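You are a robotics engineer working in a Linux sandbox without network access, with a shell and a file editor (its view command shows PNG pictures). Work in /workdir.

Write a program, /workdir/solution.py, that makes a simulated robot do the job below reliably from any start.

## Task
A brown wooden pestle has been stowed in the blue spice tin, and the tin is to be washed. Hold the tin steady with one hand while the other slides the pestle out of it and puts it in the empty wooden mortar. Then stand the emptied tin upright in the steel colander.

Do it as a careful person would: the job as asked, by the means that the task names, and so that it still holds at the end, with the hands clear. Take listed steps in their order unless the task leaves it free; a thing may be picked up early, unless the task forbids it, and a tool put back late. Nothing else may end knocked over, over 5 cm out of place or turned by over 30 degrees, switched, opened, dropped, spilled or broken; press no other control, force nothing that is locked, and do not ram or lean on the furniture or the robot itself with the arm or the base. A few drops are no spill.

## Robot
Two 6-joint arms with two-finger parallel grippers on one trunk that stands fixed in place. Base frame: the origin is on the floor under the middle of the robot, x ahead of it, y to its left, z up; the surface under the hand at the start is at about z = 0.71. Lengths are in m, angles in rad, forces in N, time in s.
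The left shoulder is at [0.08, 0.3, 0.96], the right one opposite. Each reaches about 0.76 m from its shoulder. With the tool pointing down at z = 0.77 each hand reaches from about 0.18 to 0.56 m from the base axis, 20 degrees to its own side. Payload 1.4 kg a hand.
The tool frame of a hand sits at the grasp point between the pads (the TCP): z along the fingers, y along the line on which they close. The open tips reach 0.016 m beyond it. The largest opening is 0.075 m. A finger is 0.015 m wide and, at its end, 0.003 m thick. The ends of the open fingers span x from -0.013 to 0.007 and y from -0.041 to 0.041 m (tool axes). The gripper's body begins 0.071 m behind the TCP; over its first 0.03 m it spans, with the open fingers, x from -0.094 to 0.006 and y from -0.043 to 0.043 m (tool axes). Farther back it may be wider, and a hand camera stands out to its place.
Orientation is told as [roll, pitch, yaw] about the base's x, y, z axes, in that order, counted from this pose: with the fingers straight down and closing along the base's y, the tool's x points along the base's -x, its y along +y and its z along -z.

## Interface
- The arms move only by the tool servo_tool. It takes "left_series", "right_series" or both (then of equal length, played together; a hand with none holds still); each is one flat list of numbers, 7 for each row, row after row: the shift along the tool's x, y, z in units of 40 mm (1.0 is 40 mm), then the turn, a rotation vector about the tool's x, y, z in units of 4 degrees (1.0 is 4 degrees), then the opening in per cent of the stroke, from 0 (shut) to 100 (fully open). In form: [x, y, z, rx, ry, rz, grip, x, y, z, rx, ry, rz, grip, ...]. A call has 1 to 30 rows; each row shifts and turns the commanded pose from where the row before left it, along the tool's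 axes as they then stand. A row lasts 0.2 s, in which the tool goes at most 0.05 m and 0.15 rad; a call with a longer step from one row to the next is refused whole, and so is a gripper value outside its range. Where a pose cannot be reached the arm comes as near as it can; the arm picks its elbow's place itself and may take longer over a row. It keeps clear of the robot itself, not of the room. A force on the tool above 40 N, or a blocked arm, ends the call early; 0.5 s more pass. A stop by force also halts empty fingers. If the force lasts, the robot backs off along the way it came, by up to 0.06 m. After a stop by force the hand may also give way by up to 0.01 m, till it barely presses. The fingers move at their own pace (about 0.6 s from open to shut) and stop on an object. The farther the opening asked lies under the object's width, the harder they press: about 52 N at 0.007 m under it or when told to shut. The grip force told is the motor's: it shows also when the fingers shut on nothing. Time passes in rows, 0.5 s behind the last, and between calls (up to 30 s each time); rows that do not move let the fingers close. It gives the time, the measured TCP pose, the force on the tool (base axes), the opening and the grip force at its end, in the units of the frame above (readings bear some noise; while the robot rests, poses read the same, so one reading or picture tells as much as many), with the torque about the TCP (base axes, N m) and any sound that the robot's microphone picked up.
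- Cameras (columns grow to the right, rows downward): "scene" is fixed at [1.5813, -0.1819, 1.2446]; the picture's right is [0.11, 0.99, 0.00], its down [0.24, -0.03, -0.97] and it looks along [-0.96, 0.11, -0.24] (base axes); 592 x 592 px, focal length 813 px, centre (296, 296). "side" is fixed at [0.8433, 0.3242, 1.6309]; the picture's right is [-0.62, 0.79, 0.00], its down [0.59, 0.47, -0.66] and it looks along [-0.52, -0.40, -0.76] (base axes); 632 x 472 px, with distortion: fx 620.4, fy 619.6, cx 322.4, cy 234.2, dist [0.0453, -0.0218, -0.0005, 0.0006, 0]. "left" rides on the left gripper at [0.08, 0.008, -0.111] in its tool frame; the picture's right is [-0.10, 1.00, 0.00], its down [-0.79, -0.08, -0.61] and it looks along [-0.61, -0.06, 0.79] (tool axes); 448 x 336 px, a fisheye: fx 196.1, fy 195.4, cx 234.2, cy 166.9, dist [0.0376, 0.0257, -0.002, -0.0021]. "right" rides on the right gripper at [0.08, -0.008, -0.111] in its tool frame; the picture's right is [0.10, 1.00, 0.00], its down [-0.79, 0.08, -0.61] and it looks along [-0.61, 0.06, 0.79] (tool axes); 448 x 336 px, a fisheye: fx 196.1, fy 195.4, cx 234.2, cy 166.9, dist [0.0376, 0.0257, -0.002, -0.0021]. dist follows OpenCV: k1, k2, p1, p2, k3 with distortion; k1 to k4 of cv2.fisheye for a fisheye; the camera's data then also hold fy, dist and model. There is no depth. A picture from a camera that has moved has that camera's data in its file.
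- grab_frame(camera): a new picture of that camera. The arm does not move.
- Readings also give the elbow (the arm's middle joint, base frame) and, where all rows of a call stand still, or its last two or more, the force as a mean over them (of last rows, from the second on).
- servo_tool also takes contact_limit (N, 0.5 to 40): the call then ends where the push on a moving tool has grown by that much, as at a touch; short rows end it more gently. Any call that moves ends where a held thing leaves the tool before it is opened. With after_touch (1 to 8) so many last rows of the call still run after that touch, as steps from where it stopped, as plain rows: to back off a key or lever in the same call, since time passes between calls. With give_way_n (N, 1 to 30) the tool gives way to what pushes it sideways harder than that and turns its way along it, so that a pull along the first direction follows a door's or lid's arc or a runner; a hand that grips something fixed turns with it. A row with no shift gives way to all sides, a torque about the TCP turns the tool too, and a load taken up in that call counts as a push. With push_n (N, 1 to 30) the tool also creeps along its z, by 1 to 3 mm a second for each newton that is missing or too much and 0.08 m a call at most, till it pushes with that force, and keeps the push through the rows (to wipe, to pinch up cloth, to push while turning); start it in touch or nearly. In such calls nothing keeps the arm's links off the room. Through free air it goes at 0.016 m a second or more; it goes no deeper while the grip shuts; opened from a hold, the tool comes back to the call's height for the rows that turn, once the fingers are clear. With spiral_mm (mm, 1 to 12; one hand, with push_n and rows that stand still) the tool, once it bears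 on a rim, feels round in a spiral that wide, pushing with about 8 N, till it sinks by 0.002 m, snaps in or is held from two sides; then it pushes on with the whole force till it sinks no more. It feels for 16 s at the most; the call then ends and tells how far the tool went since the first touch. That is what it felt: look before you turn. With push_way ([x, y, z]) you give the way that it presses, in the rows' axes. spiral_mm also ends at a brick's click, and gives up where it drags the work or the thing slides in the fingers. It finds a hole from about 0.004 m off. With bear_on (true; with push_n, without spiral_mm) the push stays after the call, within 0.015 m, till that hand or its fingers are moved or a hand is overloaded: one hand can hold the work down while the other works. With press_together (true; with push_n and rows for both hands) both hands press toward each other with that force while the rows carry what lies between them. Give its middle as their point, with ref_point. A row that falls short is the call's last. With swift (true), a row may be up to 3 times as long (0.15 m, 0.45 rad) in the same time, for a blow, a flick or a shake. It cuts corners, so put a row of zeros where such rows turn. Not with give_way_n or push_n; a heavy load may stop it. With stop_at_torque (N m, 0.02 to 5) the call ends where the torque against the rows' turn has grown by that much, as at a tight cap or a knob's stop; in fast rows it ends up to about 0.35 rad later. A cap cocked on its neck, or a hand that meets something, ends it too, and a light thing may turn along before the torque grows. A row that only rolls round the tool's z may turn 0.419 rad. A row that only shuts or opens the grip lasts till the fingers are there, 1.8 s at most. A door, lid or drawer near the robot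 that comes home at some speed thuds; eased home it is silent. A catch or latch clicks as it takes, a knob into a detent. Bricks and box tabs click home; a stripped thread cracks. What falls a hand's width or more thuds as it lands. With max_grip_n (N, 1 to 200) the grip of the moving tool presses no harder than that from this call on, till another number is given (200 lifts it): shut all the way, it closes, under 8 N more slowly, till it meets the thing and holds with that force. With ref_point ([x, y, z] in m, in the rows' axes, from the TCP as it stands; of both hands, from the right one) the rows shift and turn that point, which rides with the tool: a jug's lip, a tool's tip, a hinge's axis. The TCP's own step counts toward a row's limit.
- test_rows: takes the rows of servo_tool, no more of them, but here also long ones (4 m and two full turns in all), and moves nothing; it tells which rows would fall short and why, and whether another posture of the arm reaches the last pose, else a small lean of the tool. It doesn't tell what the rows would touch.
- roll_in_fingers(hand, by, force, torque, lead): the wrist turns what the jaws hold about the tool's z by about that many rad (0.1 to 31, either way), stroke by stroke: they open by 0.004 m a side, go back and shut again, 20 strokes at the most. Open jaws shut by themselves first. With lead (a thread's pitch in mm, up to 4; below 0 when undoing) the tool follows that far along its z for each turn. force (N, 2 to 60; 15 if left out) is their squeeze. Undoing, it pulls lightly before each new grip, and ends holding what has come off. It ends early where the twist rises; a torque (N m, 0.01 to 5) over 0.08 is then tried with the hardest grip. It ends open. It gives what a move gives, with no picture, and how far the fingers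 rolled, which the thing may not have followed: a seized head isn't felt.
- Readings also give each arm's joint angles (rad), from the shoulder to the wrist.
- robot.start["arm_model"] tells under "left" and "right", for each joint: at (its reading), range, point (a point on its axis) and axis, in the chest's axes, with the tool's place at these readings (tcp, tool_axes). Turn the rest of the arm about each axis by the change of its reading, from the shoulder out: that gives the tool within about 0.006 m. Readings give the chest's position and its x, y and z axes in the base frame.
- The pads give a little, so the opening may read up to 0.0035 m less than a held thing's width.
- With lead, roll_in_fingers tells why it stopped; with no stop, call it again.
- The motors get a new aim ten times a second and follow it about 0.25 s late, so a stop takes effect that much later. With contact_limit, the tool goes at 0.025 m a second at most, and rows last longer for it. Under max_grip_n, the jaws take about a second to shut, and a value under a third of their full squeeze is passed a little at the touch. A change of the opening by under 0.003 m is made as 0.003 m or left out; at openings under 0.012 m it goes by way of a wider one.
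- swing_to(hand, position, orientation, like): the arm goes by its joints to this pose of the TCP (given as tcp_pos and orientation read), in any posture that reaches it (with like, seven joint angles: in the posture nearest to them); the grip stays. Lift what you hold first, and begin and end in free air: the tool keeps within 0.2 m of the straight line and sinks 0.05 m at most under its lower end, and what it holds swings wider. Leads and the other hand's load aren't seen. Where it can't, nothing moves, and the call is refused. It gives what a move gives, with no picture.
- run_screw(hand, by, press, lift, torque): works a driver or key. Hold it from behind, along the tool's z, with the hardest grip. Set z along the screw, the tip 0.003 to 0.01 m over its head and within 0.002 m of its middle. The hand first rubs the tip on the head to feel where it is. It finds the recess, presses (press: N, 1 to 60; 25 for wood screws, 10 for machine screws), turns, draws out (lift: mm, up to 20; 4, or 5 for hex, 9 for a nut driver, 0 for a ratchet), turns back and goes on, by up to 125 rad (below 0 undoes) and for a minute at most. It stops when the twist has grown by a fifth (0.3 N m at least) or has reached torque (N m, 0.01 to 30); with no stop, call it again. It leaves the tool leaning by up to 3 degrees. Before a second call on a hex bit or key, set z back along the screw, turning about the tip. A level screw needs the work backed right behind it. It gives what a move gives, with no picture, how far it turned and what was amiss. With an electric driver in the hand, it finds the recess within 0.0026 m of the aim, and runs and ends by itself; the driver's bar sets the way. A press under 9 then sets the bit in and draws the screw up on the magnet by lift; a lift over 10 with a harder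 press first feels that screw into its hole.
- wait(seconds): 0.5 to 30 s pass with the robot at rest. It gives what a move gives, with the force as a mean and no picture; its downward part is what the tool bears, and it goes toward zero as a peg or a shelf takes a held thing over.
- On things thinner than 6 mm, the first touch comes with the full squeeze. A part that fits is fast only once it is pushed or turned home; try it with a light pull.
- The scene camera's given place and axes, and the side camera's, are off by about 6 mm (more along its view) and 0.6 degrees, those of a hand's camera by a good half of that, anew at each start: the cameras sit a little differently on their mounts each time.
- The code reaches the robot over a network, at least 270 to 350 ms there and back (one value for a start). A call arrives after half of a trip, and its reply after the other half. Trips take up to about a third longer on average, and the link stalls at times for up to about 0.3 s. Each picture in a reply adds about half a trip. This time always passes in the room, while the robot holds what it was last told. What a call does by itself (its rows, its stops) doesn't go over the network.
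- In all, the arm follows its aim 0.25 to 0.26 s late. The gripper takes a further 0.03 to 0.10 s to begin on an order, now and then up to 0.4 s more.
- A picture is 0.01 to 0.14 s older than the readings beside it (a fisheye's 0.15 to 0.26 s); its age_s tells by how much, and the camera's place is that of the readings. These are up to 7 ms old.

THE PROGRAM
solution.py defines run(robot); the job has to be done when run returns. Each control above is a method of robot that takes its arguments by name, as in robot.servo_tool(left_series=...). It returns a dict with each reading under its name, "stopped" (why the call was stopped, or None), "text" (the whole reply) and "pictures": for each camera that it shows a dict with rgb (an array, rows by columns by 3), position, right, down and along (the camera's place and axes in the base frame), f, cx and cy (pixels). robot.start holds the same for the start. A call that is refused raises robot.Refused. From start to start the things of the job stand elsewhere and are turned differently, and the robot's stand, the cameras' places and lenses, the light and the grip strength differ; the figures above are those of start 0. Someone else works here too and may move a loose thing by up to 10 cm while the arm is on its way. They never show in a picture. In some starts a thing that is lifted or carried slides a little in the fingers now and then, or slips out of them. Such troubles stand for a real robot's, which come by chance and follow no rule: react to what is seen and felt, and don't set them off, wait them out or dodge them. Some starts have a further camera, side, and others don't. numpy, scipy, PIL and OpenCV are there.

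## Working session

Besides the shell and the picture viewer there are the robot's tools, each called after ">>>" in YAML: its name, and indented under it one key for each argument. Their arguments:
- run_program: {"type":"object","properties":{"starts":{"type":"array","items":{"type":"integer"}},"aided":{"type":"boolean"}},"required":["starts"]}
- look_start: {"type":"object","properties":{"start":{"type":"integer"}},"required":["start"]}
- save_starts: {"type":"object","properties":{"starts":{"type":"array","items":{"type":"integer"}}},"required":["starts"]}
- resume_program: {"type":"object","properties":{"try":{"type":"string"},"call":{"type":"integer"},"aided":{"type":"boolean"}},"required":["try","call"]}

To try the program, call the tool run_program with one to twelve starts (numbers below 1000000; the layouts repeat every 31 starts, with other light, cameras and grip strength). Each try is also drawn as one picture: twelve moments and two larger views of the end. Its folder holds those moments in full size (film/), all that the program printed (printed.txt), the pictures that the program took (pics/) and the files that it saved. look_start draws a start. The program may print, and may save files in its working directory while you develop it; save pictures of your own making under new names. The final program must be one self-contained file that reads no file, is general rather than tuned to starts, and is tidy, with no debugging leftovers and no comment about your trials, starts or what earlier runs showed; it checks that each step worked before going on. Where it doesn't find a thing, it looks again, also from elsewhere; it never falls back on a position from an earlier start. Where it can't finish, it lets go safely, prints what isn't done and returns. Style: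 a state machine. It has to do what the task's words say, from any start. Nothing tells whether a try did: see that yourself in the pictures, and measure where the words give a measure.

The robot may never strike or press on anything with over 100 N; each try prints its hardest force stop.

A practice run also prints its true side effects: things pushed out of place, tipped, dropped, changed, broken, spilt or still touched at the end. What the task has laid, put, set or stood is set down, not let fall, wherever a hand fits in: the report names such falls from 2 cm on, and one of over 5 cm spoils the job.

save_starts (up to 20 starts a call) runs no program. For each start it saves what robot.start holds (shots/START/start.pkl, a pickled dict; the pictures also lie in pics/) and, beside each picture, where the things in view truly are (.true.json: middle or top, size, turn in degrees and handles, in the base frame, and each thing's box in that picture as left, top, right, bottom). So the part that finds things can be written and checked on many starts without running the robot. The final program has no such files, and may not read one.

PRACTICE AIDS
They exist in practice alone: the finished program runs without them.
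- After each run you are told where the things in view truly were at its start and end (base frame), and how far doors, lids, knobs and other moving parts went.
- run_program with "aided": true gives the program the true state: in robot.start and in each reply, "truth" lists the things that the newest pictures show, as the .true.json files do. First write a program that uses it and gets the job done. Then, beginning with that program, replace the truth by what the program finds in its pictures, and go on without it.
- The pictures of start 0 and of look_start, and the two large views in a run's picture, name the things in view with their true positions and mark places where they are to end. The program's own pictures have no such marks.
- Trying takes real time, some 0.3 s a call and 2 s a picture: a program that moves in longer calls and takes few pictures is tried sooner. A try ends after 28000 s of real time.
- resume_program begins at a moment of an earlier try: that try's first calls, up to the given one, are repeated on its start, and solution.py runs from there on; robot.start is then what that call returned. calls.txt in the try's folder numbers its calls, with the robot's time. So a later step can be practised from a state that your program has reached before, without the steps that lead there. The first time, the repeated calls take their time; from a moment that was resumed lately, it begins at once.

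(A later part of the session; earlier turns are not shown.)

```bash
cd /workdir; sed -n 955,1295p solution.py
```

```text
# ---------------------------------------------------------------- planning

LIFT = 0.035  # how far a thing is lifted before its seat in the fingers is checked
TOPS = (210, 180, 240, 150, 270, 120, 300)  # headings of a lying thing's top, from the handiest to stand it up


def risk(*rooms):
    """Grows quickly as any of these clearances (m) shrinks."""
    return np.exp(-np.array(rooms) / 0.012).sum()


def crowding(these, those):
    """The risk that one hand meets the fingers or the wrist of the other."""
    wrist = these[:, 3] > 0.03
    return risk(apart(these[wrist], those)) + 2 * risk(2 * apart(these[~wrist], those))


def reaches(hand, poses, angles=None, margin=1.0):
    """Whether the hand reaches the poses one after the other, starting near these joint angles."""
    for pose in poses:
        angles = hand.solve(pose, angles, margin)
        if angles is None:
            return False
    return True


def cheapest(choices):
    return min(choices, key=lambda choice: choice.cost, default=None)


class Grip:
    """A way to take a thing: at a height along it, the fingers heading, pitched and rolled round it so (degrees).
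    The hand comes down by `perch` a little way off, then goes in along its fingers."""
    STANDOFF = 0.05

    def __init__(self, hand, thing, height, azimuth, pitch, perch, cost=0.0, roll=0):
        self.hand, self.thing, self.height, self.azimuth, self.pitch = hand, thing, height, azimuth, pitch
        self.perch, self.cost, self.roll = perch, cost, roll
        self.angles = self.balls = None

    def pose(self, back=0.0, rise=0.0):
        R = turn(np.radians(self.roll) * self.thing.pose.axis) @ pointing(self.azimuth, self.pitch)
        return Pose(self.thing.pose.out([0, 0, self.height]) + (self.thing.bite - back) * R[:, 2] + rise * UP, R)

    @property
    def tool(self):
        """The hand's pose in the thing's axes."""
        return self.thing.pose.inverse().then(self.pose())

    def check(self, scene):
        """Whether the hand reaches it and has room on its way in."""
        hand, thing = self.hand, self.thing
        self.angles = hand.solve(self.pose())
        way_in = (self.pose(self.STANDOFF, rise) for rise in (0.0, self.perch))
        if self.angles is None or not reaches(hand, way_in, self.angles):
            return False
        shape = hand_balls(thing.opening)
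        beside = [placed(shape, self.pose(back)) for back in (0.0, self.STANDOFF)]
        above = [placed(shape, self.pose(self.STANDOFF, rise))
                 for rise in np.arange(0.02, max(0.06, self.perch) + 0.01, 0.02)] + [placed(shape, self.pose(0, LIFT))]
        self.balls = np.vstack([hand.chain.balls(self.angles), *beside])
        nested = [each for each in (scene.tin, scene.pestle) if each is thing or scene.pestle.base is scene.tin]
        room = scene.room(np.vstack([self.balls, *above]), ignoring=nested)
        if thing.gap(placed(shape[shape[:, 2] < -0.07], self.pose())) < -0.003:
            return False
        self.cost += risk(room) + hand.chain.cramp(self.angles) + 0.5 * sum(self.like(other) for other in hand.failed)
        return room > 0.002

    def like(self, other):
        same_way = abs(self.azimuth - other.azimuth) < 12 and abs(self.pitch - other.pitch) < 8
        return self.thing is other.thing and same_way

    def lifts(self):
        """Whether the hand can go straight up from it."""
        return reaches(self.hand, [self.pose(0.0, LIFT)], self.angles)


class Place:
    """A way to set a thing down from `rise` above: its foot at a spot of a vessel (or of the table),
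    its axes as R and the hand heading along an azimuth."""

    def __init__(self, thing, vessel, foot, R, azimuth, rise, cost=0.0):
        self.thing, self.vessel, self.foot, self.R = thing, vessel, foot, R
        self.azimuth, self.rise, self.cost = azimuth, rise, cost

    def pose(self, rise=0.0, tool=None):
        """The pose of the hand that carries the thing, or of one that would sit at `tool` on it."""
        tool = tool or self.thing.local.inverse()
        foot = self.foot + (self.vessel.pose.p if self.vessel else 0.0)
        spin = turn(UP * np.radians(self.azimuth + 90 - heading(tool.R[:, 1])))
        return Pose(foot + rise * UP, self.R @ spin).then(tool)

    def check(self, scene, hand, tool=None):
        """Whether the hand can come down to it, press a little farther and back off again."""
        pose = self.pose(0.0, tool)
        angles = hand.solve(pose)
        around = [pose.shifted(shift) for shift in (self.rise * UP, -0.015 * UP, 0.03 * (UP - pose.axis))]
        if angles is None or not reaches(hand, around, angles):
            return False
        balls = hand.balls(angles)
        if self.vessel is None:
            ways = [placed(hand.shape, pose.shifted(rise * UP - back * pose.axis))
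                    for back, rise in ((0.0, self.rise), (0.055, 0.0), (0.055, 0.04), (0.055, 0.08))]
            balls = np.vstack([balls, *ways, placed(self.thing.balls(), Pose(self.foot + 0.03 * UP, self.R))])
        rooms = scene.room(balls, ignoring=[self.thing]), apart(balls, scene.other(hand).balls()) - 0.02
        self.cost += risk(*rooms) + hand.chain.cramp(angles)
        return min(rooms) > 0.003


def draw_way(pestle, tin, tool, lean, swing):
    """The poses of a hand, sitting at `tool` on the pestle, that slide it out of the tin. As less and less of it
    is inside, its top may lean toward the hand and the hand swing round it, by so many degrees in the end."""
    start, poses = pestle.pose, []
    back = np.cross(UP, start.R @ tool.R[:, 1])
    upright = turn(np.cross(start.axis, UP)) @ start.R
    for part in np.linspace(0.2, 1, 9):
        foot = tin.pose.out([0, 0, part * (tin.height + 0.035)])
        inside = max(1e-3, tin.height - (foot[2] - tin.pose.p[2]))
        tilt = min(np.radians(lean) * part, np.arctan(0.009 / inside))
        leant = Pose(foot - back * inside * np.tan(tilt) / 2, turn(tilt * np.cross(UP, back)) @ upright)
        poses.append(leant.then(Pose(np.zeros(3), turn(np.radians(swing) * part ** 2 * UP))).then(tool))
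    return poses


def raised(hand, pose, rise):
    """Joint angles that far over the pose; where that is out of reach, with the hand more in line with the arm."""
    above, outward = pose.shifted(rise * UP), hand.outward(pose.p)
    in_line = Pose(above.p - 0.08 * level(outward), pointing(outward, 15))
    for ease in (0.0, 0.25, 0.5, 0.75, 1.0):
        angles = hand.solve(above.toward(in_line, ease), margin=0.5)
        if angles is not None:
            return angles
    return None


class Planner:
    """Chooses grips, places and ways that are in reach and keep clear of everything."""

    def __init__(self, scene):
        self.scene = scene
        self.left, self.right = scene.hands
        self.mortar, self.colander, self.tin, self.pestle = scene.things

    # ---- grips

    def holds(self, hand):
        """Ways to hold the standing tin from the side, low enough to leave the pestle free."""
        grips = [Grip(hand, self.tin, height, hand.side * azimuth, 14, 0.13)
                 for azimuth in range(-70, 41, 5) for height in (0.09, 0.1, 0.115, 0.13)]
        return [grip for grip in grips if grip.check(self.scene)]

    def draw(self, tool, angles, margin=1.0, swings=(0,)):
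        """The straightest way out of the tin that the right hand, sitting at `tool` on the pestle, can reach."""
        ways = (draw_way(self.pestle, self.tin, tool, lean, swing) for swing in swings for lean in (0, 10, 20, 30))
        return next((way for way in ways if reaches(self.right, way[::-4], angles, margin)), None)

    def pulls(self):
        """Ways to take the pestle's top from which it can be drawn out."""
        grips = [Grip(self.right, self.pestle, self.pestle.height - below, azimuth, pitch, 0.04, 20 * (0.032 - below))
                 for azimuth in range(0, 101, 10) for pitch in (25, 30, 35, 40, 45) for below in (0.032, 0.026, 0.02)]
        return [grip for grip in grips if grip.check(self.scene) and self.draw(grip.tool, grip.angles)]

    def hold(self):
        """The left hand's hold on the tin that leaves the most room to both hands, or None."""
        pulls, holds = self.pulls(), self.holds(self.left)
        for hold in holds:
            near = hold.balls[np.linalg.norm(hold.balls[:, :3] - hold.pose().p, axis=1) < 0.3]
            hold.cost += min((pull.cost + crowding(near, pull.balls) for pull in pulls), default=np.inf)
        return cheapest(holds)

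    def pull(self):
        """The best grip on the pestle beside the hand that holds the tin, or None."""
        holder, pulls = self.left.balls(), self.pulls()
        for pull in pulls:
            pull.cost += crowding(holder, pull.balls)
        return cheapest(pull for pull in pulls if pull.cost < 3.0)

    def carry(self):
        """The best grip on the tin with which the hand clears the colander's rim, or None.
        The steeper the fingers, the lower they can grip, and the more room the tin has to slide in them."""
        hand, outward, found = self.left, self.left.outward(self.tin.pose.p), []
        if self.tin.pose.tilt > 20:
            return self.pick(self.tin, [hand], (0.11, 0.12, 0.135), lambda grip: self.in_colander(grip.tool))
        for pitch, height in ((55, 0.108), (50, 0.112), (45, 0.12), (40, 0.128), (35, 0.133), (30, 0.14)):
            cost = 20 * (height - 0.105)
            grips = [Grip(hand, self.tin, height, azimuth, pitch, 0.035, cost + 0.001 * abs(azimuth - outward))
                     for azimuth in range(-70, 41, 10)]
            grip = cheapest(grip for grip in grips if grip.check(self.scene) and grip.lifts())
            place = grip and self.in_colander(grip.tool)
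            if place:
                grip.cost += place.cost
                found.append(grip)
        return cheapest(found)

    def pick(self, thing, hands, heights, *uses):
        """The best grip from above on a thing that lies or leans, or None. It has to serve one of the uses, which
        give the place for a grip. What has rolled out among the other things on the table is left alone."""
        (x, y, _), azimuth = thing.middle, heading(thing.pose.axis)
        if thing.lying and not (0.33 < x < 0.75 and self.mortar.pose.p[1] - 0.1 < y < self.colander.pose.p[1] + 0.2):
            return None
        grips = [Grip(hand, thing, height, azimuth + turned, pitch, 0.04, 0.05 * rank + 0.005 * abs(roll), roll)
                 for hand in hands for rank, height in enumerate(heights) for turned in (0, 180)
                 for pitch in range(30, 136, 15) for roll in (0, -15, 15, -30, 30)]
        grips = [grip for grip in grips if grip.check(self.scene) and grip.lifts()]
        for use in uses:
            for grip in sorted(grips, key=lambda grip: grip.cost)[:40]:
                place = use(grip)
                if place and place.cost < 1.5:
                    return grip
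        return None

    def pick_pestle(self):
        return self.pick(self.pestle, [self.right], (0.185, 0.16, 0.135), lambda grip: self.in_mortar(grip.tool))

    def pick_tin(self):
        """A grip with which the tin can be stood elsewhere or, failing that, laid in a handier way."""
        if self.tin.standing:
            return cheapest(self.holds(self.left) + self.holds(self.right))
        return self.pick(self.tin, self.scene.hands, (0.1, 0.12, 0.08, 0.135, 0.05),
                         lambda grip: grip.tool.axis[2] < 0 and self.stood(self.spots(), grip.hand, grip.tool),
                         *(lambda grip, top=top: self.laid(self.tin, grip.hand, grip.tool, [top]) for top in TOPS))

    # ---- places

    def in_mortar(self, tool=None):
        """The best way to lean the pestle in the mortar, its top not toward the things beyond, or None."""
        floor = (self.mortar.floor + 0.004) * UP
        places = [Place(self.pestle, self.mortar, floor - 0.023 * level(azimuth + side), leaning(azimuth + side, 38),
                        azimuth, 0.115, 0.001 * abs(side - 180))
                  for azimuth in range(-40, 91, 10) for side in range(90, 271, 30) if level(azimuth + side)[0] < 0.1]
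        return cheapest(place for place in places if place.check(self.scene, self.right, tool))

    def in_colander(self, tool=None):
        """The best way to stand the tin in the colander, or None."""
        outward, floor = self.left.outward(self.colander.pose.p), self.colander.floor * UP
        places = [Place(self.tin, self.colander, floor, np.eye(3), azimuth, 0.125, 0.001 * abs(azimuth - outward))
                  for azimuth in range(-60, 61, 10)]
        return cheapest(place for place in places if place.check(self.scene, self.left, tool))

    def spots(self, rows=3):
        """Spots on the table between the mortar and the colander, in rows from the front."""
        mortar, colander = self.mortar.pose.p, self.colander.pose.p
        front = max(0.46, min(mortar[0], colander[0]) - 0.04)
        return [np.array([front + 0.05 * i, colander[1] - aside, TABLE])
                for i in range(rows) for aside in (0.21, 0.25, 0.29) if colander[1] - aside > mortar[1]]

    def stood(self, spots, hand, tool=None):
        """The best way to stand the tin on one of the spots, or None."""
        places = [Place(self.tin, None, spot, np.eye(3), azimuth, 0.04)
                  for spot in spots for azimuth in range(-135, 136, 15)]
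        return cheapest(place for place in places if place.check(self.scene, hand, tool))

    def laid(self, thing, hand, tool=None, tops=TOPS):
        """The best way to lay a thing on the table with the hand over it, at the first heading that works, or None."""
        axes = (tool or thing.local.inverse()).R
        over = heading(axes[:, 1]) - heading(axes[:, 2]) - 90
        for top in tops:
            places = [Place(thing, None, spot + thing.radius * UP - 0.07 * level(top), leaning(top, 87),
                            top + over + roll, 0.04) for spot in self.spots() for roll in (0, -30, 30)]
            place = cheapest(place for place in places if place.check(self.scene, hand, tool))
            if place and place.cost < 1.5:
                return place
        return None

    def handy_place(self):
        """The place on the table for the carried tin from which the rest of the job goes most easily, or None."""
        tin, now, places = self.tin, (self.tin.pose, self.tin.base), []
        for spot in self.spots(2):
            place = self.stood([spot], tin.holder)
            if place:
                tin.put(Pose(spot))
                grips = [self.carry()] + ([self.hold()] if self.pestle.base is tin else [])
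                tin.put(*now)
                place.cost += sum(grip.cost if grip else np.inf for grip in grips)
                places.append(place)
        return cheapest(place for place in places if place.cost < np.inf)

    # ---- ways

    def leg(self, hand, first, last):
        """Joint angles that turn evenly from one posture to another, in smaller steps where there is less room.
        Also gives the cost of that way and its least room."""
        other = self.scene.other(hand).balls()
        load = hand.holds if hand.holds and hand.holds.carried else None
        coarse = [hand.chain.forward(angles)[0] for angles in np.linspace(first, last, 5)]
        length = 4 * max(span(a, b) for a, b in zip(coarse, coarse[1:])) + 1e-4
        path, cost, least, done = [], 0.0, 1.0, 0.0
        while done < length:
            angles = first + (last - first) * done / length
            balls = hand.balls(angles)
            if load:
                tool = hand.true(hand.chain.forward(angles)[0])
                balls = np.vstack([balls, placed(load.balls(), tool.then(load.local))])
            room = min(self.scene.room(balls), apart(balls, other))
            step = min(np.clip(0.5 * room, 0.01, 0.02 if load else 0.03), length - done + 1e-6)
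            path.append(angles)
            cost, least, done = cost + step * (1 + 40 * risk(0.8 * room)), min(least, room), done + step
        return [*path, last], cost, least

    def way_back(self, hand):
        """The way of an open hand off the thing between its fingers: along them, unless that is tighter than upward."""
        ways = []
        for rank, shift in enumerate((-0.055 * hand.pose.axis, 0.04 * (UP - hand.pose.axis), 0.06 * UP)):
            angles = hand.solve(hand.pose.shifted(shift), hand.angles, 0.2)
            if angles is not None:
                path, cost, _ = self.leg(hand, hand.angles, angles)
                ways.append((cost * 2 ** rank, path[1:]))
        if not ways:
            raise Trouble(f"the {hand.name} hand cannot back off")
        return min(ways, key=lambda way: way[0])[1]

    def route(self, hand, goal):
        """Joint angles on the way to the goal that keeps best clear of everything."""
        stops = [hand.angles, hand.solve(goal, margin=0.3), hand.solve(hand.park), hand.looks[-1][0]]
        if stops[1] is None:
            raise Trouble(f"the {hand.name} hand cannot reach {np.round(goal.p, 2)}")
        for pose in (hand.pose, goal):
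            shifts = ([0, 0.08 * hand.side, 0], -0.05 * pose.axis, 0.06 * UP - 0.05 * level(hand.outward(pose.p)))
            stops += [raised(hand, pose, rise) for rise in (0.04, 0.13)]
            stops += [hand.solve(pose.shifted(shift), margin=0.3) for shift in shifts]
        stops = [angles for angles in stops if angles is not None]
        legs, costs = {}, np.zeros((len(stops), len(stops)))
        for i, j in combinations(range(len(stops)), 2):
            path, costs[i, j], least = self.leg(hand, stops[i], stops[j])
            legs[i, j], legs[j, i] = (path, least), (path[::-1], least)
        onward = dijkstra(costs, directed=False, indices=1, return_predecessors=True)[1]
        allowed = min(0.008, *(self.leg(hand, end, end)[2] for end in stops[:2])) - 0.006
        way, at = [], 0
        while at != 1:
            path, least = legs[at, onward[at]]
            if least < allowed:
                raise Trouble(f"the {hand.name} hand has no free way to {np.round(goal.p, 2)}")
            way, at = way + path[1:], onward[at]
        return way


# ---------------------------------------------------------------- the job

def need(choice, otherwise):
```

```bash
cd /workdir; sed -n 1290,1620p solution.py
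```

```text
        return way


# ---------------------------------------------------------------- the job

def need(choice, otherwise):
    """The choice, if there is one."""
    if choice is None:
        raise Trouble(otherwise)
    return choice


class Job:
    """The state machine: each state does one step, checks it and returns the next state."""
    SETBACKS = 14  # how many fresh starts and detours it makes before it gives up

    def __init__(self, robot):
        self.robot = robot
        self.left, self.right = self.hands = [Hand(robot, name) for name in HANDS]
        self.scene = Scene(robot, self.hands)
        self.plan = Planner(self.scene)
        self.mortar, self.colander, self.tin, self.pestle = self.scene.things
        self.lookouts = [((0.06, 0.0, 0.02), 0, 60), ((0.02, 0.1, 0.0), -35, 50), ((0.05, -0.12, 0.0), 0, 50)]

    def work(self):
        state, setbacks = self.survey, 0
        while state:
            setbacks += state in (self.recover, self.straighten_pestle, self.bring_tin)
            if setbacks > self.SETBACKS:
                state = self.give_up
            try:
                state = state()
            except (Trouble, self.robot.Refused) as trouble:
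                print(f"{state.__name__}: {trouble}")
                state = self.recover

    @property
    def pestle_done(self):
        pestle, mortar = self.pestle, self.mortar
        inside = mortar.contains(pestle) and mortar.off_axis(pestle.middle) < mortar.radius
        return inside and not pestle.holder and pestle.seen > Scene.FOUND

    @property
    def tin_done(self):
        tin = self.tin
        return self.colander.contains(tin) and tin.pose.tilt < 8 and not tin.holder and tin.seen > Scene.FOUND

    # ---- moves that the states share

    def run_along(self, hand, path):
        stopped = hand.follow(path)
        if hand.holds and not hand.grips(hand.holds):
            raise Trouble(f"the {hand.holds.name} slipped out of the {hand.name} hand")
        if stopped:
            raise Trouble(f"the {hand.name} hand was stopped: {stopped}")

    def travel(self, hand, goal):
        self.run_along(hand, self.plan.route(hand, goal))

    def move(self, hand, *goals, pace=0.01):
        self.run_along(hand, hand.line(goals, pace))

    def take(self, grip):
        """Closes in on a thing by sight and grips it."""
        hand, thing = grip.hand, grip.thing
        planned = grip.pose().p
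        hand.failed.append(grip)
        hand.grip(thing.opening)
        self.travel(hand, grip.pose(grip.STANDOFF, grip.perch))
        steps = [(grip.STANDOFF, rise) for rise in (0.06, 0.0) if rise < grip.perch] + [(0.026, 0.0), (0.0, 0.0)]
        for back, rise in steps:
            self.scene.look(hand)
            if np.linalg.norm(grip.pose().p - planned) > 0.02 or thing.seen < Scene.FOUND:
                raise Trouble(f"the {thing.name} is not where it was")
            self.move(hand, grip.pose(back, rise))
        for _ in range(3):
            self.scene.look(hand)
            if (abs(hand.pose.into(grip.pose().p)) < [0.005, 0.003, 0.004]).all():
                break
            self.move(hand, grip.pose())
        hand.grip(0.0)
        self.scene.stir(thing)
        if not hand.grips(thing):
            raise Trouble(f"the {hand.name} hand missed the {thing.name}")
        hand.last_grip, hand.holds, thing.holder = hand.failed.pop(), thing, hand
        self.scene.look(hand)

    def lift(self, thing):
        """Lifts a thing a little. If it slides in the fingers meanwhile, it is put back."""
        hand = thing.holder
        if thing.carried:
            return
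        before, gripped_at = thing.pose, thing.pose.into(hand.pose.p)
        thing.put(before, hand)
        self.move(hand, hand.pose.shifted(LIFT * UP))
        self.scene.look(hand)
        if np.linalg.norm(thing.pose.into(hand.pose.p) - gripped_at) > 0.015 and before.tilt < 10:
            self.touch_down(hand, hand.pose.shifted((before.p[2] - thing.pose.p[2]) * UP))
            thing.put(before, thing.base)
            raise Trouble(f"the {thing.name} slid in the fingers")

    def touch_down(self, hand, pose):
        """Lowers what a hand carries until it touches, with the hand at about this pose, and lets go."""
        for _ in range(4):
            hand.follow(hand.line([pose.shifted(-0.012 * UP)], 0.004), contact_limit=5)
            if hand.pose.p[2] < pose.p[2] + 0.008:
                break
        self.let_go(hand)

    def set_down(self, place):
        """Carries a thing over its place, lowers it by sight until it touches, and lets go."""
        thing, hand = place.thing, place.thing.holder
        self.travel(hand, place.pose(place.rise))
        for rise in [place.rise] + [rise for rise in (0.06, 0.018) if rise < place.rise]:
            self.scene.look(hand)
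            off = place.pose().p - hand.pose.p
            if np.hypot(off[0], off[1]) > 0.035 or (place.vessel and place.vessel.seen < Scene.FOUND):
                raise Trouble(f"the place for the {thing.name} is not where it was")
            self.move(hand, place.pose(rise))
        self.scene.look(hand)
        self.touch_down(hand, place.pose())
        if place.vessel is None:
            thing.put(Pose([*thing.pose.p[:2], place.foot[2]], place.R))

    def put_aside(self, hand):
        """Sets down what a hand carries at a free place or, failing that, right under it."""
        thing = hand.holds
        try:
            place = self.plan.stood(self.plan.spots(), hand) if thing is self.tin else None
            self.set_down(need(place or self.plan.laid(thing, hand), "there is no free place"))
        except Trouble:
            lowest = placed(thing.balls(), thing.pose)[:, 2].min()
            self.touch_down(hand, hand.pose.shifted((TABLE - lowest) * UP))

    def let_go(self, hand):
        """Opens a hand, and notes that what it held is on its own again."""
        if hand.opening < OPEN:
            hand.grip(OPEN)
        if hand.holds:
            hand.holds.release()
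            hand.holds = None

    def back_off(self, hand):
        """Opens a hand and takes it back from whatever is between its fingers."""
        self.let_go(hand)
        if min(thing.off_axis(hand.pose.p) for thing in (self.tin, self.pestle)) < 0.035:
            self.run_along(hand, self.plan.way_back(hand))

    def withdraw(self, hand):
        """Opens a hand and takes it to its place high over the table's edge."""
        if span(hand.pose, hand.park) > 0.04:
            self.back_off(hand)
            self.travel(hand, hand.park)

    # ---- states

    def survey(self):
        """Finds everything and picks the step that is due."""
        missing = self.scene.survey()
        tin, pestle = self.tin, self.pestle
        if missing:
            print("not found:", ", ".join(missing))
            return self.look_elsewhere if self.lookouts else self.give_up
        if pestle.holder:
            return self.draw_pestle if tin.contains(pestle) else self.place_pestle
        if pestle.base is tin:
            return self.bring_tin if tin.carried else self.grip_pestle if tin.holder is self.left else self.hold_tin
        if not self.pestle_done:
            return self.fetch_pestle
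        if not self.tin_done:
            return self.place_tin if tin.carried else self.take_tin
        return self.finish

    def look_elsewhere(self):
        """Takes the free hands, and so their cameras, to other places high over the table."""
        shift, azimuth, pitch = self.lookouts.pop(0)
        for hand in self.hands:
            if not hand.holds:
                self.move(hand, hand.pose.shifted(max(0.0, 1.0 - hand.pose.p[2]) * UP), pace=0.025)
                lookout = hand.park.p + np.multiply(shift, (1, hand.side, 1))
                self.travel(hand, Pose(lookout, pointing(hand.side * azimuth, pitch)))
        return self.survey

    def hold_tin(self):
        """Grips the tin with the left hand, where that leaves the pestle free for the right."""
        self.withdraw(self.right)
        hold = self.plan.hold()
        if hold is None or hold.cost > 2.0:
            return self.make_room
        self.take(hold)
        return self.grip_pestle

    def grip_pestle(self):
        """Grips the pestle's top with the right hand."""
        pull = self.plan.pull()
        if pull is None:
            return self.make_room
        self.take(pull)
        return self.draw_pestle

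    def make_room(self):
        """The two hands do not fit side by side: either the pestle leans the wrong way or the tin stands awkwardly."""
        self.withdraw(self.left)
        top = self.tin.pose.into(self.pestle.pose.out(self.pestle.height * UP))
        return self.straighten_pestle if np.hypot(top[0], top[1]) > 0.012 else self.bring_tin

    def straighten_pestle(self):
        """Stands the pestle upright in the middle of the tin."""
        hand, pestle = self.right, self.pestle
        self.take(need(cheapest(self.plan.pulls()), "the right hand cannot get at the pestle"))
        upright = Pose(self.tin.pose.out(self.tin.floor * UP), turn(np.cross(pestle.pose.axis, UP)) @ pestle.pose.R)
        self.move(hand, upright.then(pestle.pose.inverse().then(hand.pose)), pace=0.004)
        pestle.put(upright, self.tin)
        self.withdraw(hand)
        return self.survey

    def draw_pestle(self):
        """Slides the pestle up and out while the left hand holds the tin."""
        pestle, tin, hand = self.pestle, self.tin, self.right
        pestle.put(pestle.pose, hand)
        for _ in range(3):
            way = self.plan.draw(pestle.local.inverse(), hand.angles, 0.3, swings=(0, -20, 20, -40))
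            if way is None:
                break
            self.move(hand, *[pose for pose in way[:-1] if pose.p[2] > hand.pose.p[2]], way[-1], pace=0.012)
            self.scene.look(hand)
            if tin.pose.into(pestle.pose.p)[2] > tin.height + 0.022:
                return self.place_pestle
        if not tin.contains(pestle):
            return self.place_pestle
        hand.failed.append(hand.last_grip)
        self.touch_down(hand, hand.pose.shifted((tin.floor - tin.pose.into(pestle.pose.p)[2]) * UP))
        raise Trouble("the pestle does not come clear of the tin with this grip")

    def fetch_pestle(self):
        """Picks the pestle up from where it has fallen."""
        pestle = self.pestle
        self.withdraw(self.left)
        pick = self.plan.pick_pestle()
        if pick is None and pestle.pose.tilt > 70:
            pestle.pose = pestle.pose.then(Pose(pestle.height * UP, leaning(0, 180)))
            pick = self.plan.pick_pestle()
        self.take(need(pick, "the right hand cannot get at the pestle"))
        self.lift(pestle)
        return self.place_pestle

    def place_pestle(self):
        """Leans the pestle in the mortar."""
        self.set_down(need(self.plan.in_mortar(), "the right hand cannot reach into the mortar"))
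        hand = self.right
        self.move(hand, hand.pose.shifted(0.03 * (UP - hand.pose.axis)))
        self.withdraw(hand)
        self.pestle.put(self.mortar.seat(heading(self.pestle.pose.axis)), self.mortar)
        return self.survey

    def take_tin(self):
        """Grips the tin anew, from above, so that the hand will fit into the colander with it."""
        carry = self.plan.carry()
        if carry is None:
            return self.bring_tin
        self.back_off(self.left)
        self.take(carry)
        self.lift(self.tin)
        return self.place_tin

    def place_tin(self):
        """Stands the tin in the middle of the colander."""
        place = self.plan.in_colander() if self.tin.holder is self.left else None
        if place is None:
            return self.bring_tin
        self.set_down(place)
        self.withdraw(self.left)
        return self.survey

    def bring_tin(self):
        """Stands the tin where the hands can get at it better."""
        if not self.tin.holder:
            for hand in self.hands:
                self.withdraw(hand)
            self.take(need(self.plan.pick_tin(), "no hand can get at the tin"))
        hand = self.tin.holder
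        self.lift(self.tin)
        place = self.plan.handy_place()
        if place is None and self.tin.pose.tilt > 20:
            place = self.plan.stood(self.plan.spots(), hand) or self.plan.laid(self.tin, hand)
        self.set_down(need(place, "there is no better place for the tin"))
        self.withdraw(hand)
        return self.survey

    def recover(self):
        """Takes back the hands that hold nothing, so as to look afresh."""
        for hand in self.hands:
            if not (hand.holds and hand.grips(hand.holds)):
                self.let_go(hand)
                self.withdraw(hand)
        return self.survey

    def give_up(self):
        """Sets down what is carried, lets go and tells what is not done."""
        for hand in self.hands[::-1]:
            try:
                if hand.holds and hand.holds.carried and hand.grips(hand.holds):
                    self.put_aside(hand)
                self.withdraw(hand)
            except (Trouble, self.robot.Refused) as trouble:
                print(f"the {hand.name} hand stays where it is: {trouble}")
        if not self.pestle_done:
            print("Not done: the pestle is not in the mortar.")
        if not self.tin_done:
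            print("Not done: the tin does not stand in the colander.")
        return None

    def finish(self):
        """Takes the hands clear."""
        for hand in self.hands:
            self.withdraw(hand)
        print("Done: the pestle is in the mortar and the tin stands in the colander.")
        return None


def run(robot):
    Job(robot).work()
```

```bash
cd /workdir; cp solution.py dev/final_candidate_2.py; mkdir -p src_v5; cp src/*.py src_v5/; md5sum solution.py; grep -nE "open\(|pickle|truth|imwrite|np\.save" solution.py
```

```text
ce79ad29c80551c42e8d8e2207726dee  solution.py
```

>>> run_program:
  starts: [415,416,417,418,419,420,421,422,423,424,425,426]
  aided: false

```text
start 415: the program ran to its end; ended at 181 s after 145 calls; force stops 0; side effects: none; picture: runs/026_start415/film.png
truly, at the start (base frame, m): anise tin middle [0.609, 0.0, 0.79], turned -90.0 degrees; wooden pestle middle [0.609, 0.0, 0.826], turned -90.0 degrees; wooden mortar middle [0.657, -0.336, 0.761], turned -45.0 degrees; colander middle [0.544, 0.359, 0.772], turned -91.0 degrees; tin lid middle [0.489, -0.4, 0.72], turned -90.0 degrees; wind guard middle [0.55, -0.715, 0.809], turned -90.0 degrees; bottle cap middle [0.843, -0.342, 0.902], turned -90.0 degrees
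truly, at the end (base frame, m): anise tin middle [0.54, 0.353, 0.812], turned -52.0 degrees; wooden pestle middle [0.638, -0.366, 0.818], turned -117.0 degrees; wooden mortar middle [0.657, -0.336, 0.761], turned -45.0 degrees; colander middle [0.544, 0.359, 0.772], turned -91.0 degrees; tin lid middle [0.489, -0.4, 0.72], turned -90.0 degrees
Done: the pestle is in the mortar and the tin stands in the colander.

start 416: the program ran to its end; ended at 308 s after 229 calls; force stops 0; side effects: none; picture: runs/026_start416/film.png
truly, at the start (base frame, m): anise tin middle [0.591, 0.0, 0.79], turned -90.0 degrees; wooden pestle middle [0.591, 0.0, 0.826], turned -90.0 degrees; wooden mortar middle [0.561, -0.197, 0.761], turned 0.0 degrees; colander middle [0.472, 0.251, 0.772], turned -170.0 degrees; tin lid middle [0.471, -0.4, 0.72], turned -90.0 degrees; wind guard middle [0.45, -0.715, 0.809], turned -90.0 degrees; bottle cap middle [0.825, -0.342, 0.902], turned -90.0 degrees; jar lid middle [0.816, -0.242, 0.785], turned -20.0 degrees; clay pot middle [0.445, -0.735, 0.844], turned -115.0 degrees; fish sauce bottle middle [0.825, -0.342, 0.81], turned -90.0 degrees; sugar jar middle [0.815, -0.242, 0.746], turned -20.0 degrees
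truly, at the end (base frame, m): anise tin middle [0.465, 0.251, 0.812], turned 77.0 degrees; wooden pestle middle [0.549, -0.229, 0.818], turned -96.0 degrees; wooden mortar middle [0.561, -0.197, 0.761], turned 0.0 degrees; colander middle [0.472, 0.251, 0.772], turned -170.0 degrees; tin lid middle [0.471, -0.4, 0.72], turned -90.0 degrees
place_tin: the tin slipped out of the left hand
Done: the pestle is in the mortar and the tin stands in the colander.

start 417: the program ran to its end; ended at 210 s after 169 calls; force stops 0; side effects: none; picture: runs/026_start417/film.png
truly, at the start (base frame, m): anise tin middle [0.507, 0.0, 0.79], turned -90.0 degrees; wooden pestle middle [0.507, 0.0, 0.826], turned -90.0 degrees; wooden mortar middle [0.479, -0.184, 0.761], turned 140.0 degrees; colander middle [0.467, 0.23, 0.772], turned -90.0 degrees; tin lid middle [0.387, -0.4, 0.72], turned -90.0 degrees; bottle cap middle [0.741, -0.342, 0.902], turned -90.0 degrees; jar lid middle [0.732, -0.242, 0.785], turned -20.0 degrees; fish sauce bottle middle [0.741, -0.342, 0.81], turned -90.0 degrees; sugar jar middle [0.731, -0.242, 0.746], turned -20.0 degrees; jar lid middle [0.736, -0.153, 0.785], turned -80.0 degrees; salt jar middle [0.736, -0.152, 0.746], turned -80.0 degrees; wind guard middle [0.5, -0.715, 0.809], turned -90.0 degrees; clay pot middle [0.495, -0.735, 0.844], turned -115.0 degrees
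truly, at the end (base frame, m): anise tin middle [0.468, 0.228, 0.812], turned -31.0 degrees; wooden pestle middle [0.464, -0.215, 0.817], turned -96.0 degrees; wooden mortar middle [0.479, -0.184, 0.761], turned 140.0 degrees; colander middle [0.467, 0.23, 0.772], turned -90.0 degrees; tin lid middle [0.387, -0.4, 0.72], turned -90.0 degrees
take_tin: the tin slid in the fingers
Done: the pestle is in the mortar and the tin stands in the colander.

start 418: the program ran to its end; ended at 171 s after 137 calls; force stops 0; side effects: none; picture: runs/026_start418/film.png
truly, at the start (base frame, m): anise tin middle [0.453, 0.05, 0.79], turned -90.0 degrees; wooden pestle middle [0.453, 0.05, 0.826], turned -90.0 degrees; wooden mortar middle [0.528, -0.134, 0.761], turned -178.0 degrees; colander middle [0.395, 0.267, 0.772], turned 90.0 degrees; tin lid middle [0.333, -0.35, 0.72], turned -90.0 degrees; bottle cap middle [0.687, -0.292, 0.902], turned -90.0 degrees; fish sauce bottle middle [0.687, -0.292, 0.81], turned -90.0 degrees; jar lid middle [0.678, -0.192, 0.785], turned -20.0 degrees; sugar jar middle [0.677, -0.192, 0.746], turned -20.0 degrees; jar lid middle [0.682, -0.103, 0.785], turned -80.0 degrees; wind guard middle [0.45, -0.665, 0.809], turned -90.0 degrees; salt jar middle [0.682, -0.102, 0.746], turned -80.0 degrees; clay pot middle [0.445, -0.685, 0.844], turned -115.0 degrees; gas stove middle [0.449, -0.713, 0.76], turned -90.0 degrees
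truly, at the end (base frame, m): anise tin middle [0.393, 0.271, 0.812], turned -28.0 degrees; wooden pestle middle [0.518, -0.167, 0.818], turned -95.0 degrees; wooden mortar middle [0.528, -0.134, 0.761], turned -177.0 degrees; colander middle [0.395, 0.267, 0.772], turned 90.0 degrees; tin lid middle [0.333, -0.35, 0.72], turned -90.0 degrees; bottle cap middle [0.687, -0.292, 0.902], turned -90.0 degrees
Done: the pestle is in the mortar and the tin stands in the colander.

start 419: the program ran to its end; ended at 258 s after 195 calls; force stops 0; side effects: none; picture: runs/026_start419/film.png
truly, at the start (base frame, m): anise tin middle [0.64, -0.153, 0.79], turned -90.0 degrees; wooden pestle middle [0.64, -0.153, 0.826], turned -90.0 degrees; wooden mortar middle [0.586, -0.385, 0.761], turned 118.0 degrees; colander middle [0.583, 0.078, 0.772], turned 85.0 degrees
truly, at the end (base frame, m): anise tin middle [0.582, 0.08, 0.812], turned -42.0 degrees; wooden pestle middle [0.552, -0.393, 0.817], turned -64.0 degrees; wooden mortar middle [0.586, -0.385, 0.761], turned 118.0 degrees; colander middle [0.583, 0.078, 0.772], turned 85.0 degrees
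Done: the pestle is in the mortar and the tin stands in the colander.

start 420: the program ran to its end; ended at 176 s after 140 calls; force stops 0; side effects: none; picture: runs/026_start420/film.png
truly, at the start (base frame, m): anise tin middle [0.501, 0.0, 0.79], turned -90.0 degrees; wooden pestle middle [0.501, 0.0, 0.826], turned -90.0 degrees; wooden mortar middle [0.456, -0.205, 0.761], turned -154.0 degrees; colander middle [0.4, 0.26, 0.772], turned 87.0 degrees; tin lid middle [0.381, -0.4, 0.72], turned -90.0 degrees; bottle cap middle [0.735, -0.342, 0.902], turned -90.0 degrees; jar lid middle [0.726, -0.242, 0.785], turned -20.0 degrees; fish sauce bottle middle [0.735, -0.342, 0.81], turned -90.0 degrees; sugar jar middle [0.725, -0.242, 0.746], turned -20.0 degrees; jar lid middle [0.73, -0.153, 0.785], turned -80.0 degrees; salt jar middle [0.73, -0.152, 0.746], turned -80.0 degrees; wind guard middle [0.45, -0.715, 0.809], turned -90.0 degrees; clay pot middle [0.445, -0.735, 0.844], turned -115.0 degrees
truly, at the end (base frame, m): anise tin middle [0.405, 0.261, 0.812], turned -90.0 degrees; wooden pestle middle [0.447, -0.238, 0.817], turned -90.0 degrees; wooden mortar middle [0.456, -0.205, 0.761], turned -154.0 degrees; colander middle [0.4, 0.26, 0.772], turned 87.0 degrees; tin lid middle [0.381, -0.4, 0.72], turned -90.0 degrees
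Done: the pestle is in the mortar and the tin stands in the colander.

start 421: the program ran to its end; ended at 195 s after 141 calls; force stops 0; side effects: none; picture: runs/026_start421/film.png
truly, at the start (base frame, m): anise tin middle [0.59, -0.045, 0.79], turned -90.0 degrees; wooden pestle middle [0.59, -0.045, 0.826], turned -90.0 degrees; wooden mortar middle [0.625, -0.352, 0.761], turned -101.0 degrees; colander middle [0.529, 0.312, 0.772], turned 95.0 degrees; tin lid middle [0.47, -0.445, 0.72], turned -90.0 degrees; jar lid middle [0.815, -0.287, 0.785], turned -20.0 degrees; wind guard middle [0.5, -0.715, 0.809], turned -90.0 degrees; bottle cap middle [0.824, -0.387, 0.902], turned -90.0 degrees; sugar jar middle [0.814, -0.287, 0.746], turned -20.0 degrees; jar lid middle [0.819, -0.198, 0.785], turned -80.0 degrees; clay pot middle [0.495, -0.735, 0.844], turned -115.0 degrees; fish sauce bottle middle [0.824, -0.387, 0.81], turned -90.0 degrees
truly, at the end (base frame, m): anise tin middle [0.534, 0.316, 0.812], turned -61.0 degrees; wooden pestle middle [0.614, -0.385, 0.818], turned -62.0 degrees; wooden mortar middle [0.625, -0.352, 0.761], turned -101.0 degrees; colander middle [0.529, 0.312, 0.772], turned 95.0 degrees; tin lid middle [0.47, -0.445, 0.72], turned -90.0 degrees
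Done: the pestle is in the mortar and the tin stands in the colander.

start 422: the program ran to its end; ended at 172 s after 136 calls; force stops 0; side effects: none; picture: runs/026_start422/film.png
truly, at the start (base frame, m): anise tin middle [0.476, 0.0, 0.79], turned -90.0 degrees; wooden pestle middle [0.476, 0.0, 0.826], turned -90.0 degrees; wooden mortar middle [0.508, -0.176, 0.761], turned 17.0 degrees; colander middle [0.436, 0.23, 0.772], turned -90.0 degrees; tin lid middle [0.356, -0.4, 0.72], turned -90.0 degrees; bottle cap middle [0.71, -0.342, 0.902], turned -90.0 degrees; jar lid middle [0.701, -0.242, 0.785], turned -20.0 degrees; fish sauce bottle middle [0.71, -0.342, 0.81], turned -90.0 degrees; sugar jar middle [0.7, -0.242, 0.746], turned -20.0 degrees; jar lid middle [0.705, -0.153, 0.785], turned -80.0 degrees; salt jar middle [0.705, -0.152, 0.746], turned -80.0 degrees; wind guard middle [0.45, -0.715, 0.809], turned -90.0 degrees; clay pot middle [0.445, -0.735, 0.844], turned -115.0 degrees
truly, at the end (base frame, m): anise tin middle [0.44, 0.228, 0.812], turned -82.0 degrees; wooden pestle middle [0.495, -0.208, 0.817], turned -88.0 degrees; wooden mortar middle [0.508, -0.176, 0.761], turned 17.0 degrees; colander middle [0.436, 0.23, 0.772], turned -90.0 degrees; tin lid middle [0.356, -0.4, 0.72], turned -90.0 degrees
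Done: the pestle is in the mortar and the tin stands in the colander.

start 423: the program ran to its end; ended at 186 s after 144 calls; force stops 0; side effects: none; picture: runs/026_start423/film.png
truly, at the start (base frame, m): anise tin middle [0.6, 0.0, 0.79], turned -90.0 degrees; wooden pestle middle [0.6, 0.0, 0.826], turned -90.0 degrees; wooden mortar middle [0.629, -0.225, 0.761], turned -134.0 degrees; colander middle [0.49, 0.333, 0.772], turned -21.0 degrees; tin lid middle [0.48, -0.4, 0.72], turned -90.0 degrees; wind guard middle [0.45, -0.715, 0.809], turned -90.0 degrees; clay pot middle [0.445, -0.735, 0.844], turned -115.0 degrees; bottle cap middle [0.834, -0.342, 0.902], turned -90.0 degrees; jar lid middle [0.825, -0.242, 0.785], turned -20.0 degrees
truly, at the end (base frame, m): anise tin middle [0.487, 0.33, 0.812], turned -61.0 degrees; wooden pestle middle [0.605, -0.251, 0.818], turned -72.0 degrees; wooden mortar middle [0.629, -0.225, 0.761], turned -134.0 degrees; colander middle [0.49, 0.333, 0.772], turned -22.0 degrees; tin lid middle [0.48, -0.4, 0.72], turned -90.0 degrees
Done: the pestle is in the mortar and the tin stands in the colander.

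start 424: the program ran to its end; ended at 244 s after 187 calls; force stops 0; side effects: none; picture: runs/026_start424/film.png
truly, at the start (base frame, m): anise tin middle [0.64, -0.159, 0.79], turned -90.0 degrees; wooden pestle middle [0.64, -0.159, 0.826], turned -90.0 degrees; wooden mortar middle [0.503, -0.36, 0.761], turned 91.0 degrees; colander middle [0.551, 0.134, 0.772], turned 67.0 degrees; tin lid middle [0.52, -0.559, 0.72], turned -90.0 degrees
truly, at the end (base frame, m): anise tin middle [0.549, 0.138, 0.812], turned -7.0 degrees; wooden pestle middle [0.485, -0.39, 0.818], turned -72.0 degrees; wooden mortar middle [0.503, -0.36, 0.761], turned 91.0 degrees; colander middle [0.551, 0.134, 0.772], turned 67.0 degrees
place_pestle: the right hand cannot reach [ 0.43 -0.42  0.88]
Done: the pestle is in the mortar and the tin stands in the colander.

start 425: the program ran to its end; ended at 216 s after 176 calls; force stops 0; side effects: none; picture: runs/026_start425/film.png
truly, at the start (base frame, m): anise tin middle [0.64, -0.085, 0.79], turned -90.0 degrees; wooden pestle middle [0.64, -0.085, 0.826], turned -90.0 degrees; wooden mortar middle [0.694, -0.398, 0.761], turned -69.0 degrees; colander middle [0.534, 0.235, 0.772], turned 128.0 degrees
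truly, at the end (base frame, m): anise tin middle [0.525, 0.237, 0.812], turned -32.0 degrees; wooden pestle middle [0.662, -0.413, 0.818], turned -87.0 degrees; wooden mortar middle [0.694, -0.398, 0.761], turned -69.0 degrees; colander middle [0.534, 0.235, 0.772], turned 128.0 degrees; tin lid middle [0.52, -0.485, 0.72], turned -90.0 degrees
Done: the pestle is in the mortar and the tin stands in the colander.

start 426: the program ran to its end; ended at 175 s after 144 calls; force stops 0; side effects: none; picture: runs/026_start426/film.png
truly, at the start (base frame, m): anise tin middle [0.59, -0.018, 0.79], turned -90.0 degrees; wooden pestle middle [0.59, -0.018, 0.826], turned -90.0 degrees; wooden mortar middle [0.511, -0.283, 0.761], turned -176.0 degrees; colander middle [0.55, 0.212, 0.772], turned -90.0 degrees; tin lid middle [0.47, -0.418, 0.72], turned -90.0 degrees; wind guard middle [0.5, -0.665, 0.809], turned -90.0 degrees; clay pot middle [0.495, -0.685, 0.844], turned -115.0 degrees; gas stove middle [0.499, -0.713, 0.76], turned -90.0 degrees; jar lid middle [0.815, -0.26, 0.785], turned -20.0 degrees; bottle cap middle [0.824, -0.36, 0.902], turned -90.0 degrees; sugar jar middle [0.814, -0.26, 0.746], turned -20.0 degrees; fish sauce bottle middle [0.824, -0.36, 0.81], turned -90.0 degrees
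truly, at the end (base frame, m): anise tin middle [0.555, 0.212, 0.812], turned -78.0 degrees; wooden pestle middle [0.492, -0.313, 0.818], turned -100.0 degrees; wooden mortar middle [0.511, -0.283, 0.761], turned -176.0 degrees; colander middle [0.55, 0.212, 0.772], turned -90.0 degrees; tin lid middle [0.47, -0.418, 0.72], turned -90.0 degrees
Done: the pestle is in the mortar and the tin stands in the colander.
```

View /workdir/runs/026_start416/film.png

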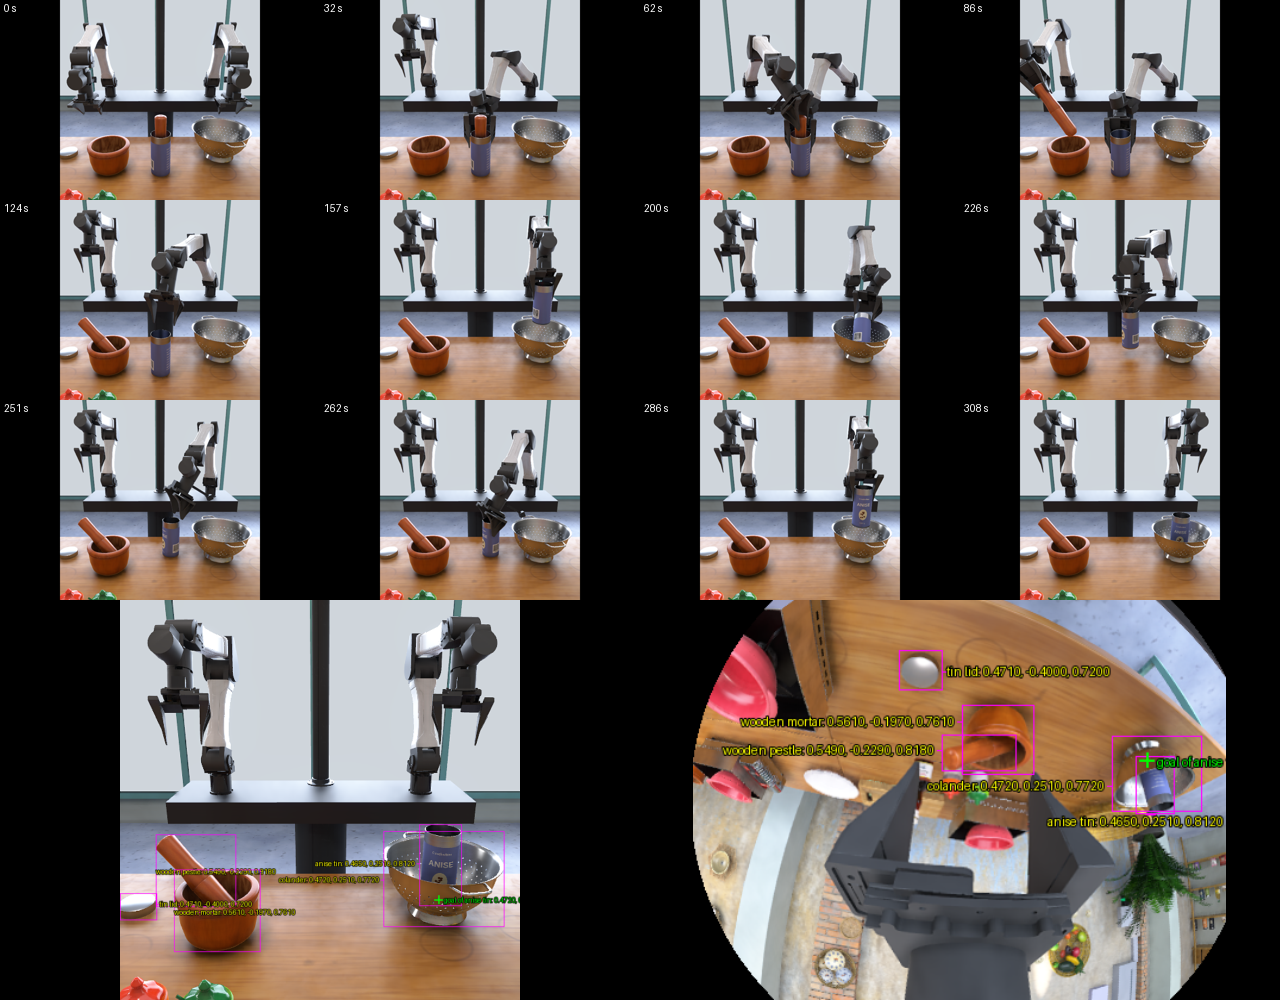

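View /workdir/runs/026_start424/film.png

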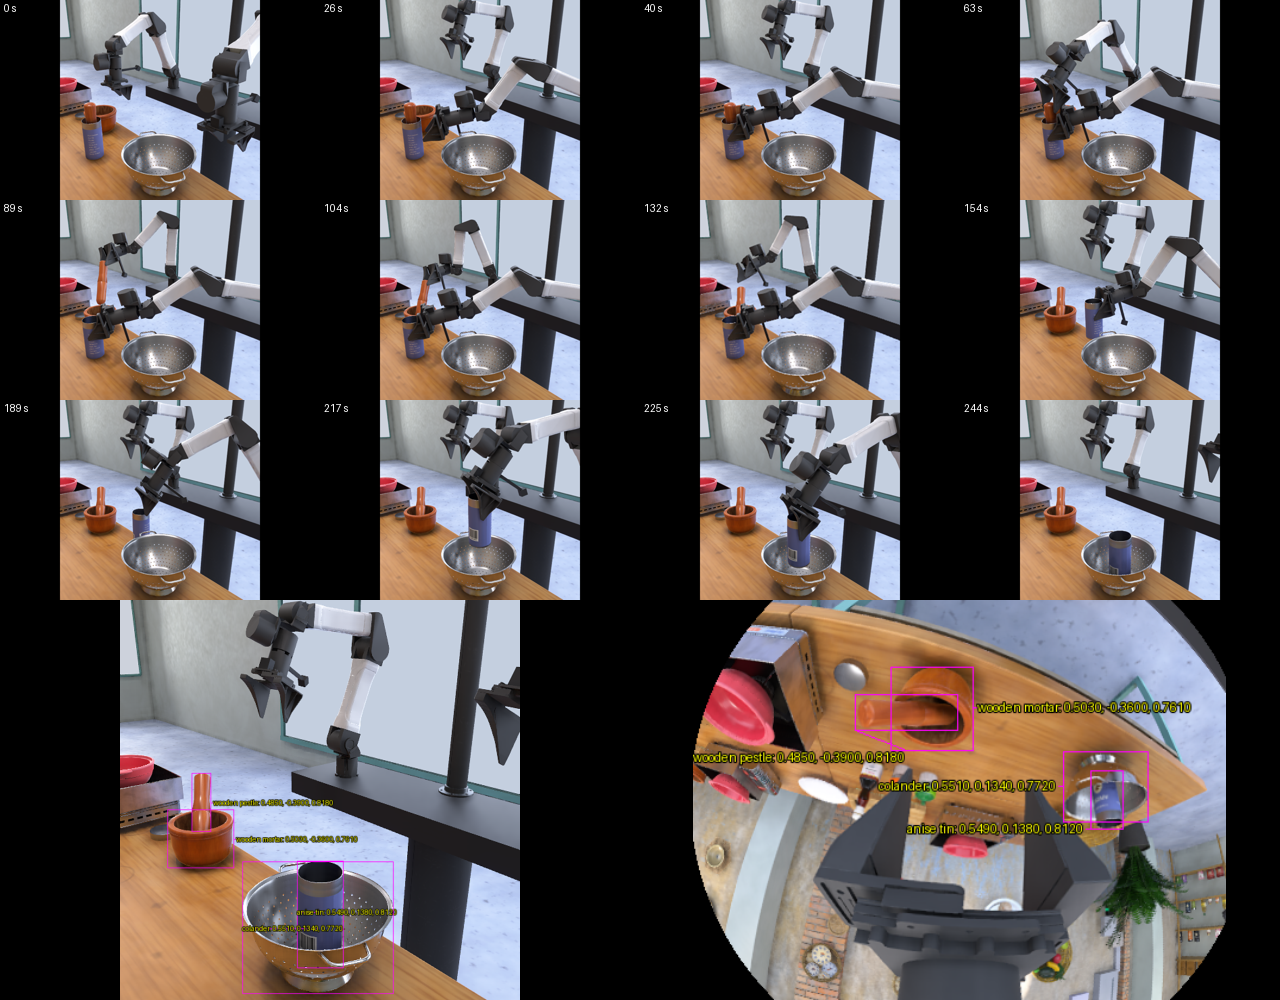

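```bash
cd /workdir/runs/026_start416; ls; ls film; cut -c1-220 calls.txt | sed -n 105,165p
```

```text
calls.txt
film
film.png
pics
printed.txt
solution.py
00_0s.png
01_32s.png
02_62s.png
03_86s.png
04_124s.png
05_157s.png
06_200s.png
07_226s.png
08_251s.png
09_262s.png
10_286s.png
11_308s.png
105 138.3 s grab_frame
106 138.8 s grab_frame
107 139.4 s grab_frame
108 141.4 s servo_tool
109 141.8 s grab_frame
110 142.3 s grab_frame
111 142.9 s grab_frame
112 151.9 s servo_tool
113 153.2 s servo_tool
114 153.5 s grab_frame
115 154.0 s grab_frame
116 154.6 s grab_frame
117 156.6 s servo_tool
118 157.0 s grab_frame
119 157.6 s grab_frame
120 158.2 s grab_frame
121 161.6 s servo_tool
122 163.6 s servo_tool
123 165.4 s servo_tool
124 168.0 s servo_tool
125 168.3 s grab_frame
126 168.9 s grab_frame
127 169.4 s grab_frame
128 169.9 s grab_frame
129 183.6 s servo_tool
130 186.4 s servo_tool
131 186.8 s grab_frame
132 187.3 s grab_frame
133 187.9 s grab_frame
134 190.0 s servo_tool
135 190.4 s grab_frame
136 190.9 s grab_frame
137 191.4 s grab_frame
138 193.2 s servo_tool
139 193.5 s grab_frame
140 194.1 s grab_frame
141 194.6 s grab_frame
142 196.5 s servo_tool
143 196.9 s grab_frame
144 197.4 s grab_frame
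145 197.9 s grab_frame
146 199.5 s servo_tool
147 199.9 s grab_frame
148 200.5 s grab_frame
149 201.0 s grab_frame
150 203.1 s servo_tool
151 203.4 s grab_frame
152 204.0 s grab_frame
153 204.5 s grab_frame
154 206.6 s servo_tool
155 206.9 s grab_frame
156 207.4 s grab_frame
157 208.0 s grab_frame
158 218.7 s servo_tool
159 222.3 s servo_tool
160 222.7 s grab_frame
161 223.3 s grab_frame
162 223.8 s grab_frame
163 225.9 s servo_tool
164 226.3 s grab_frame
165 226.9 s grab_frame
```

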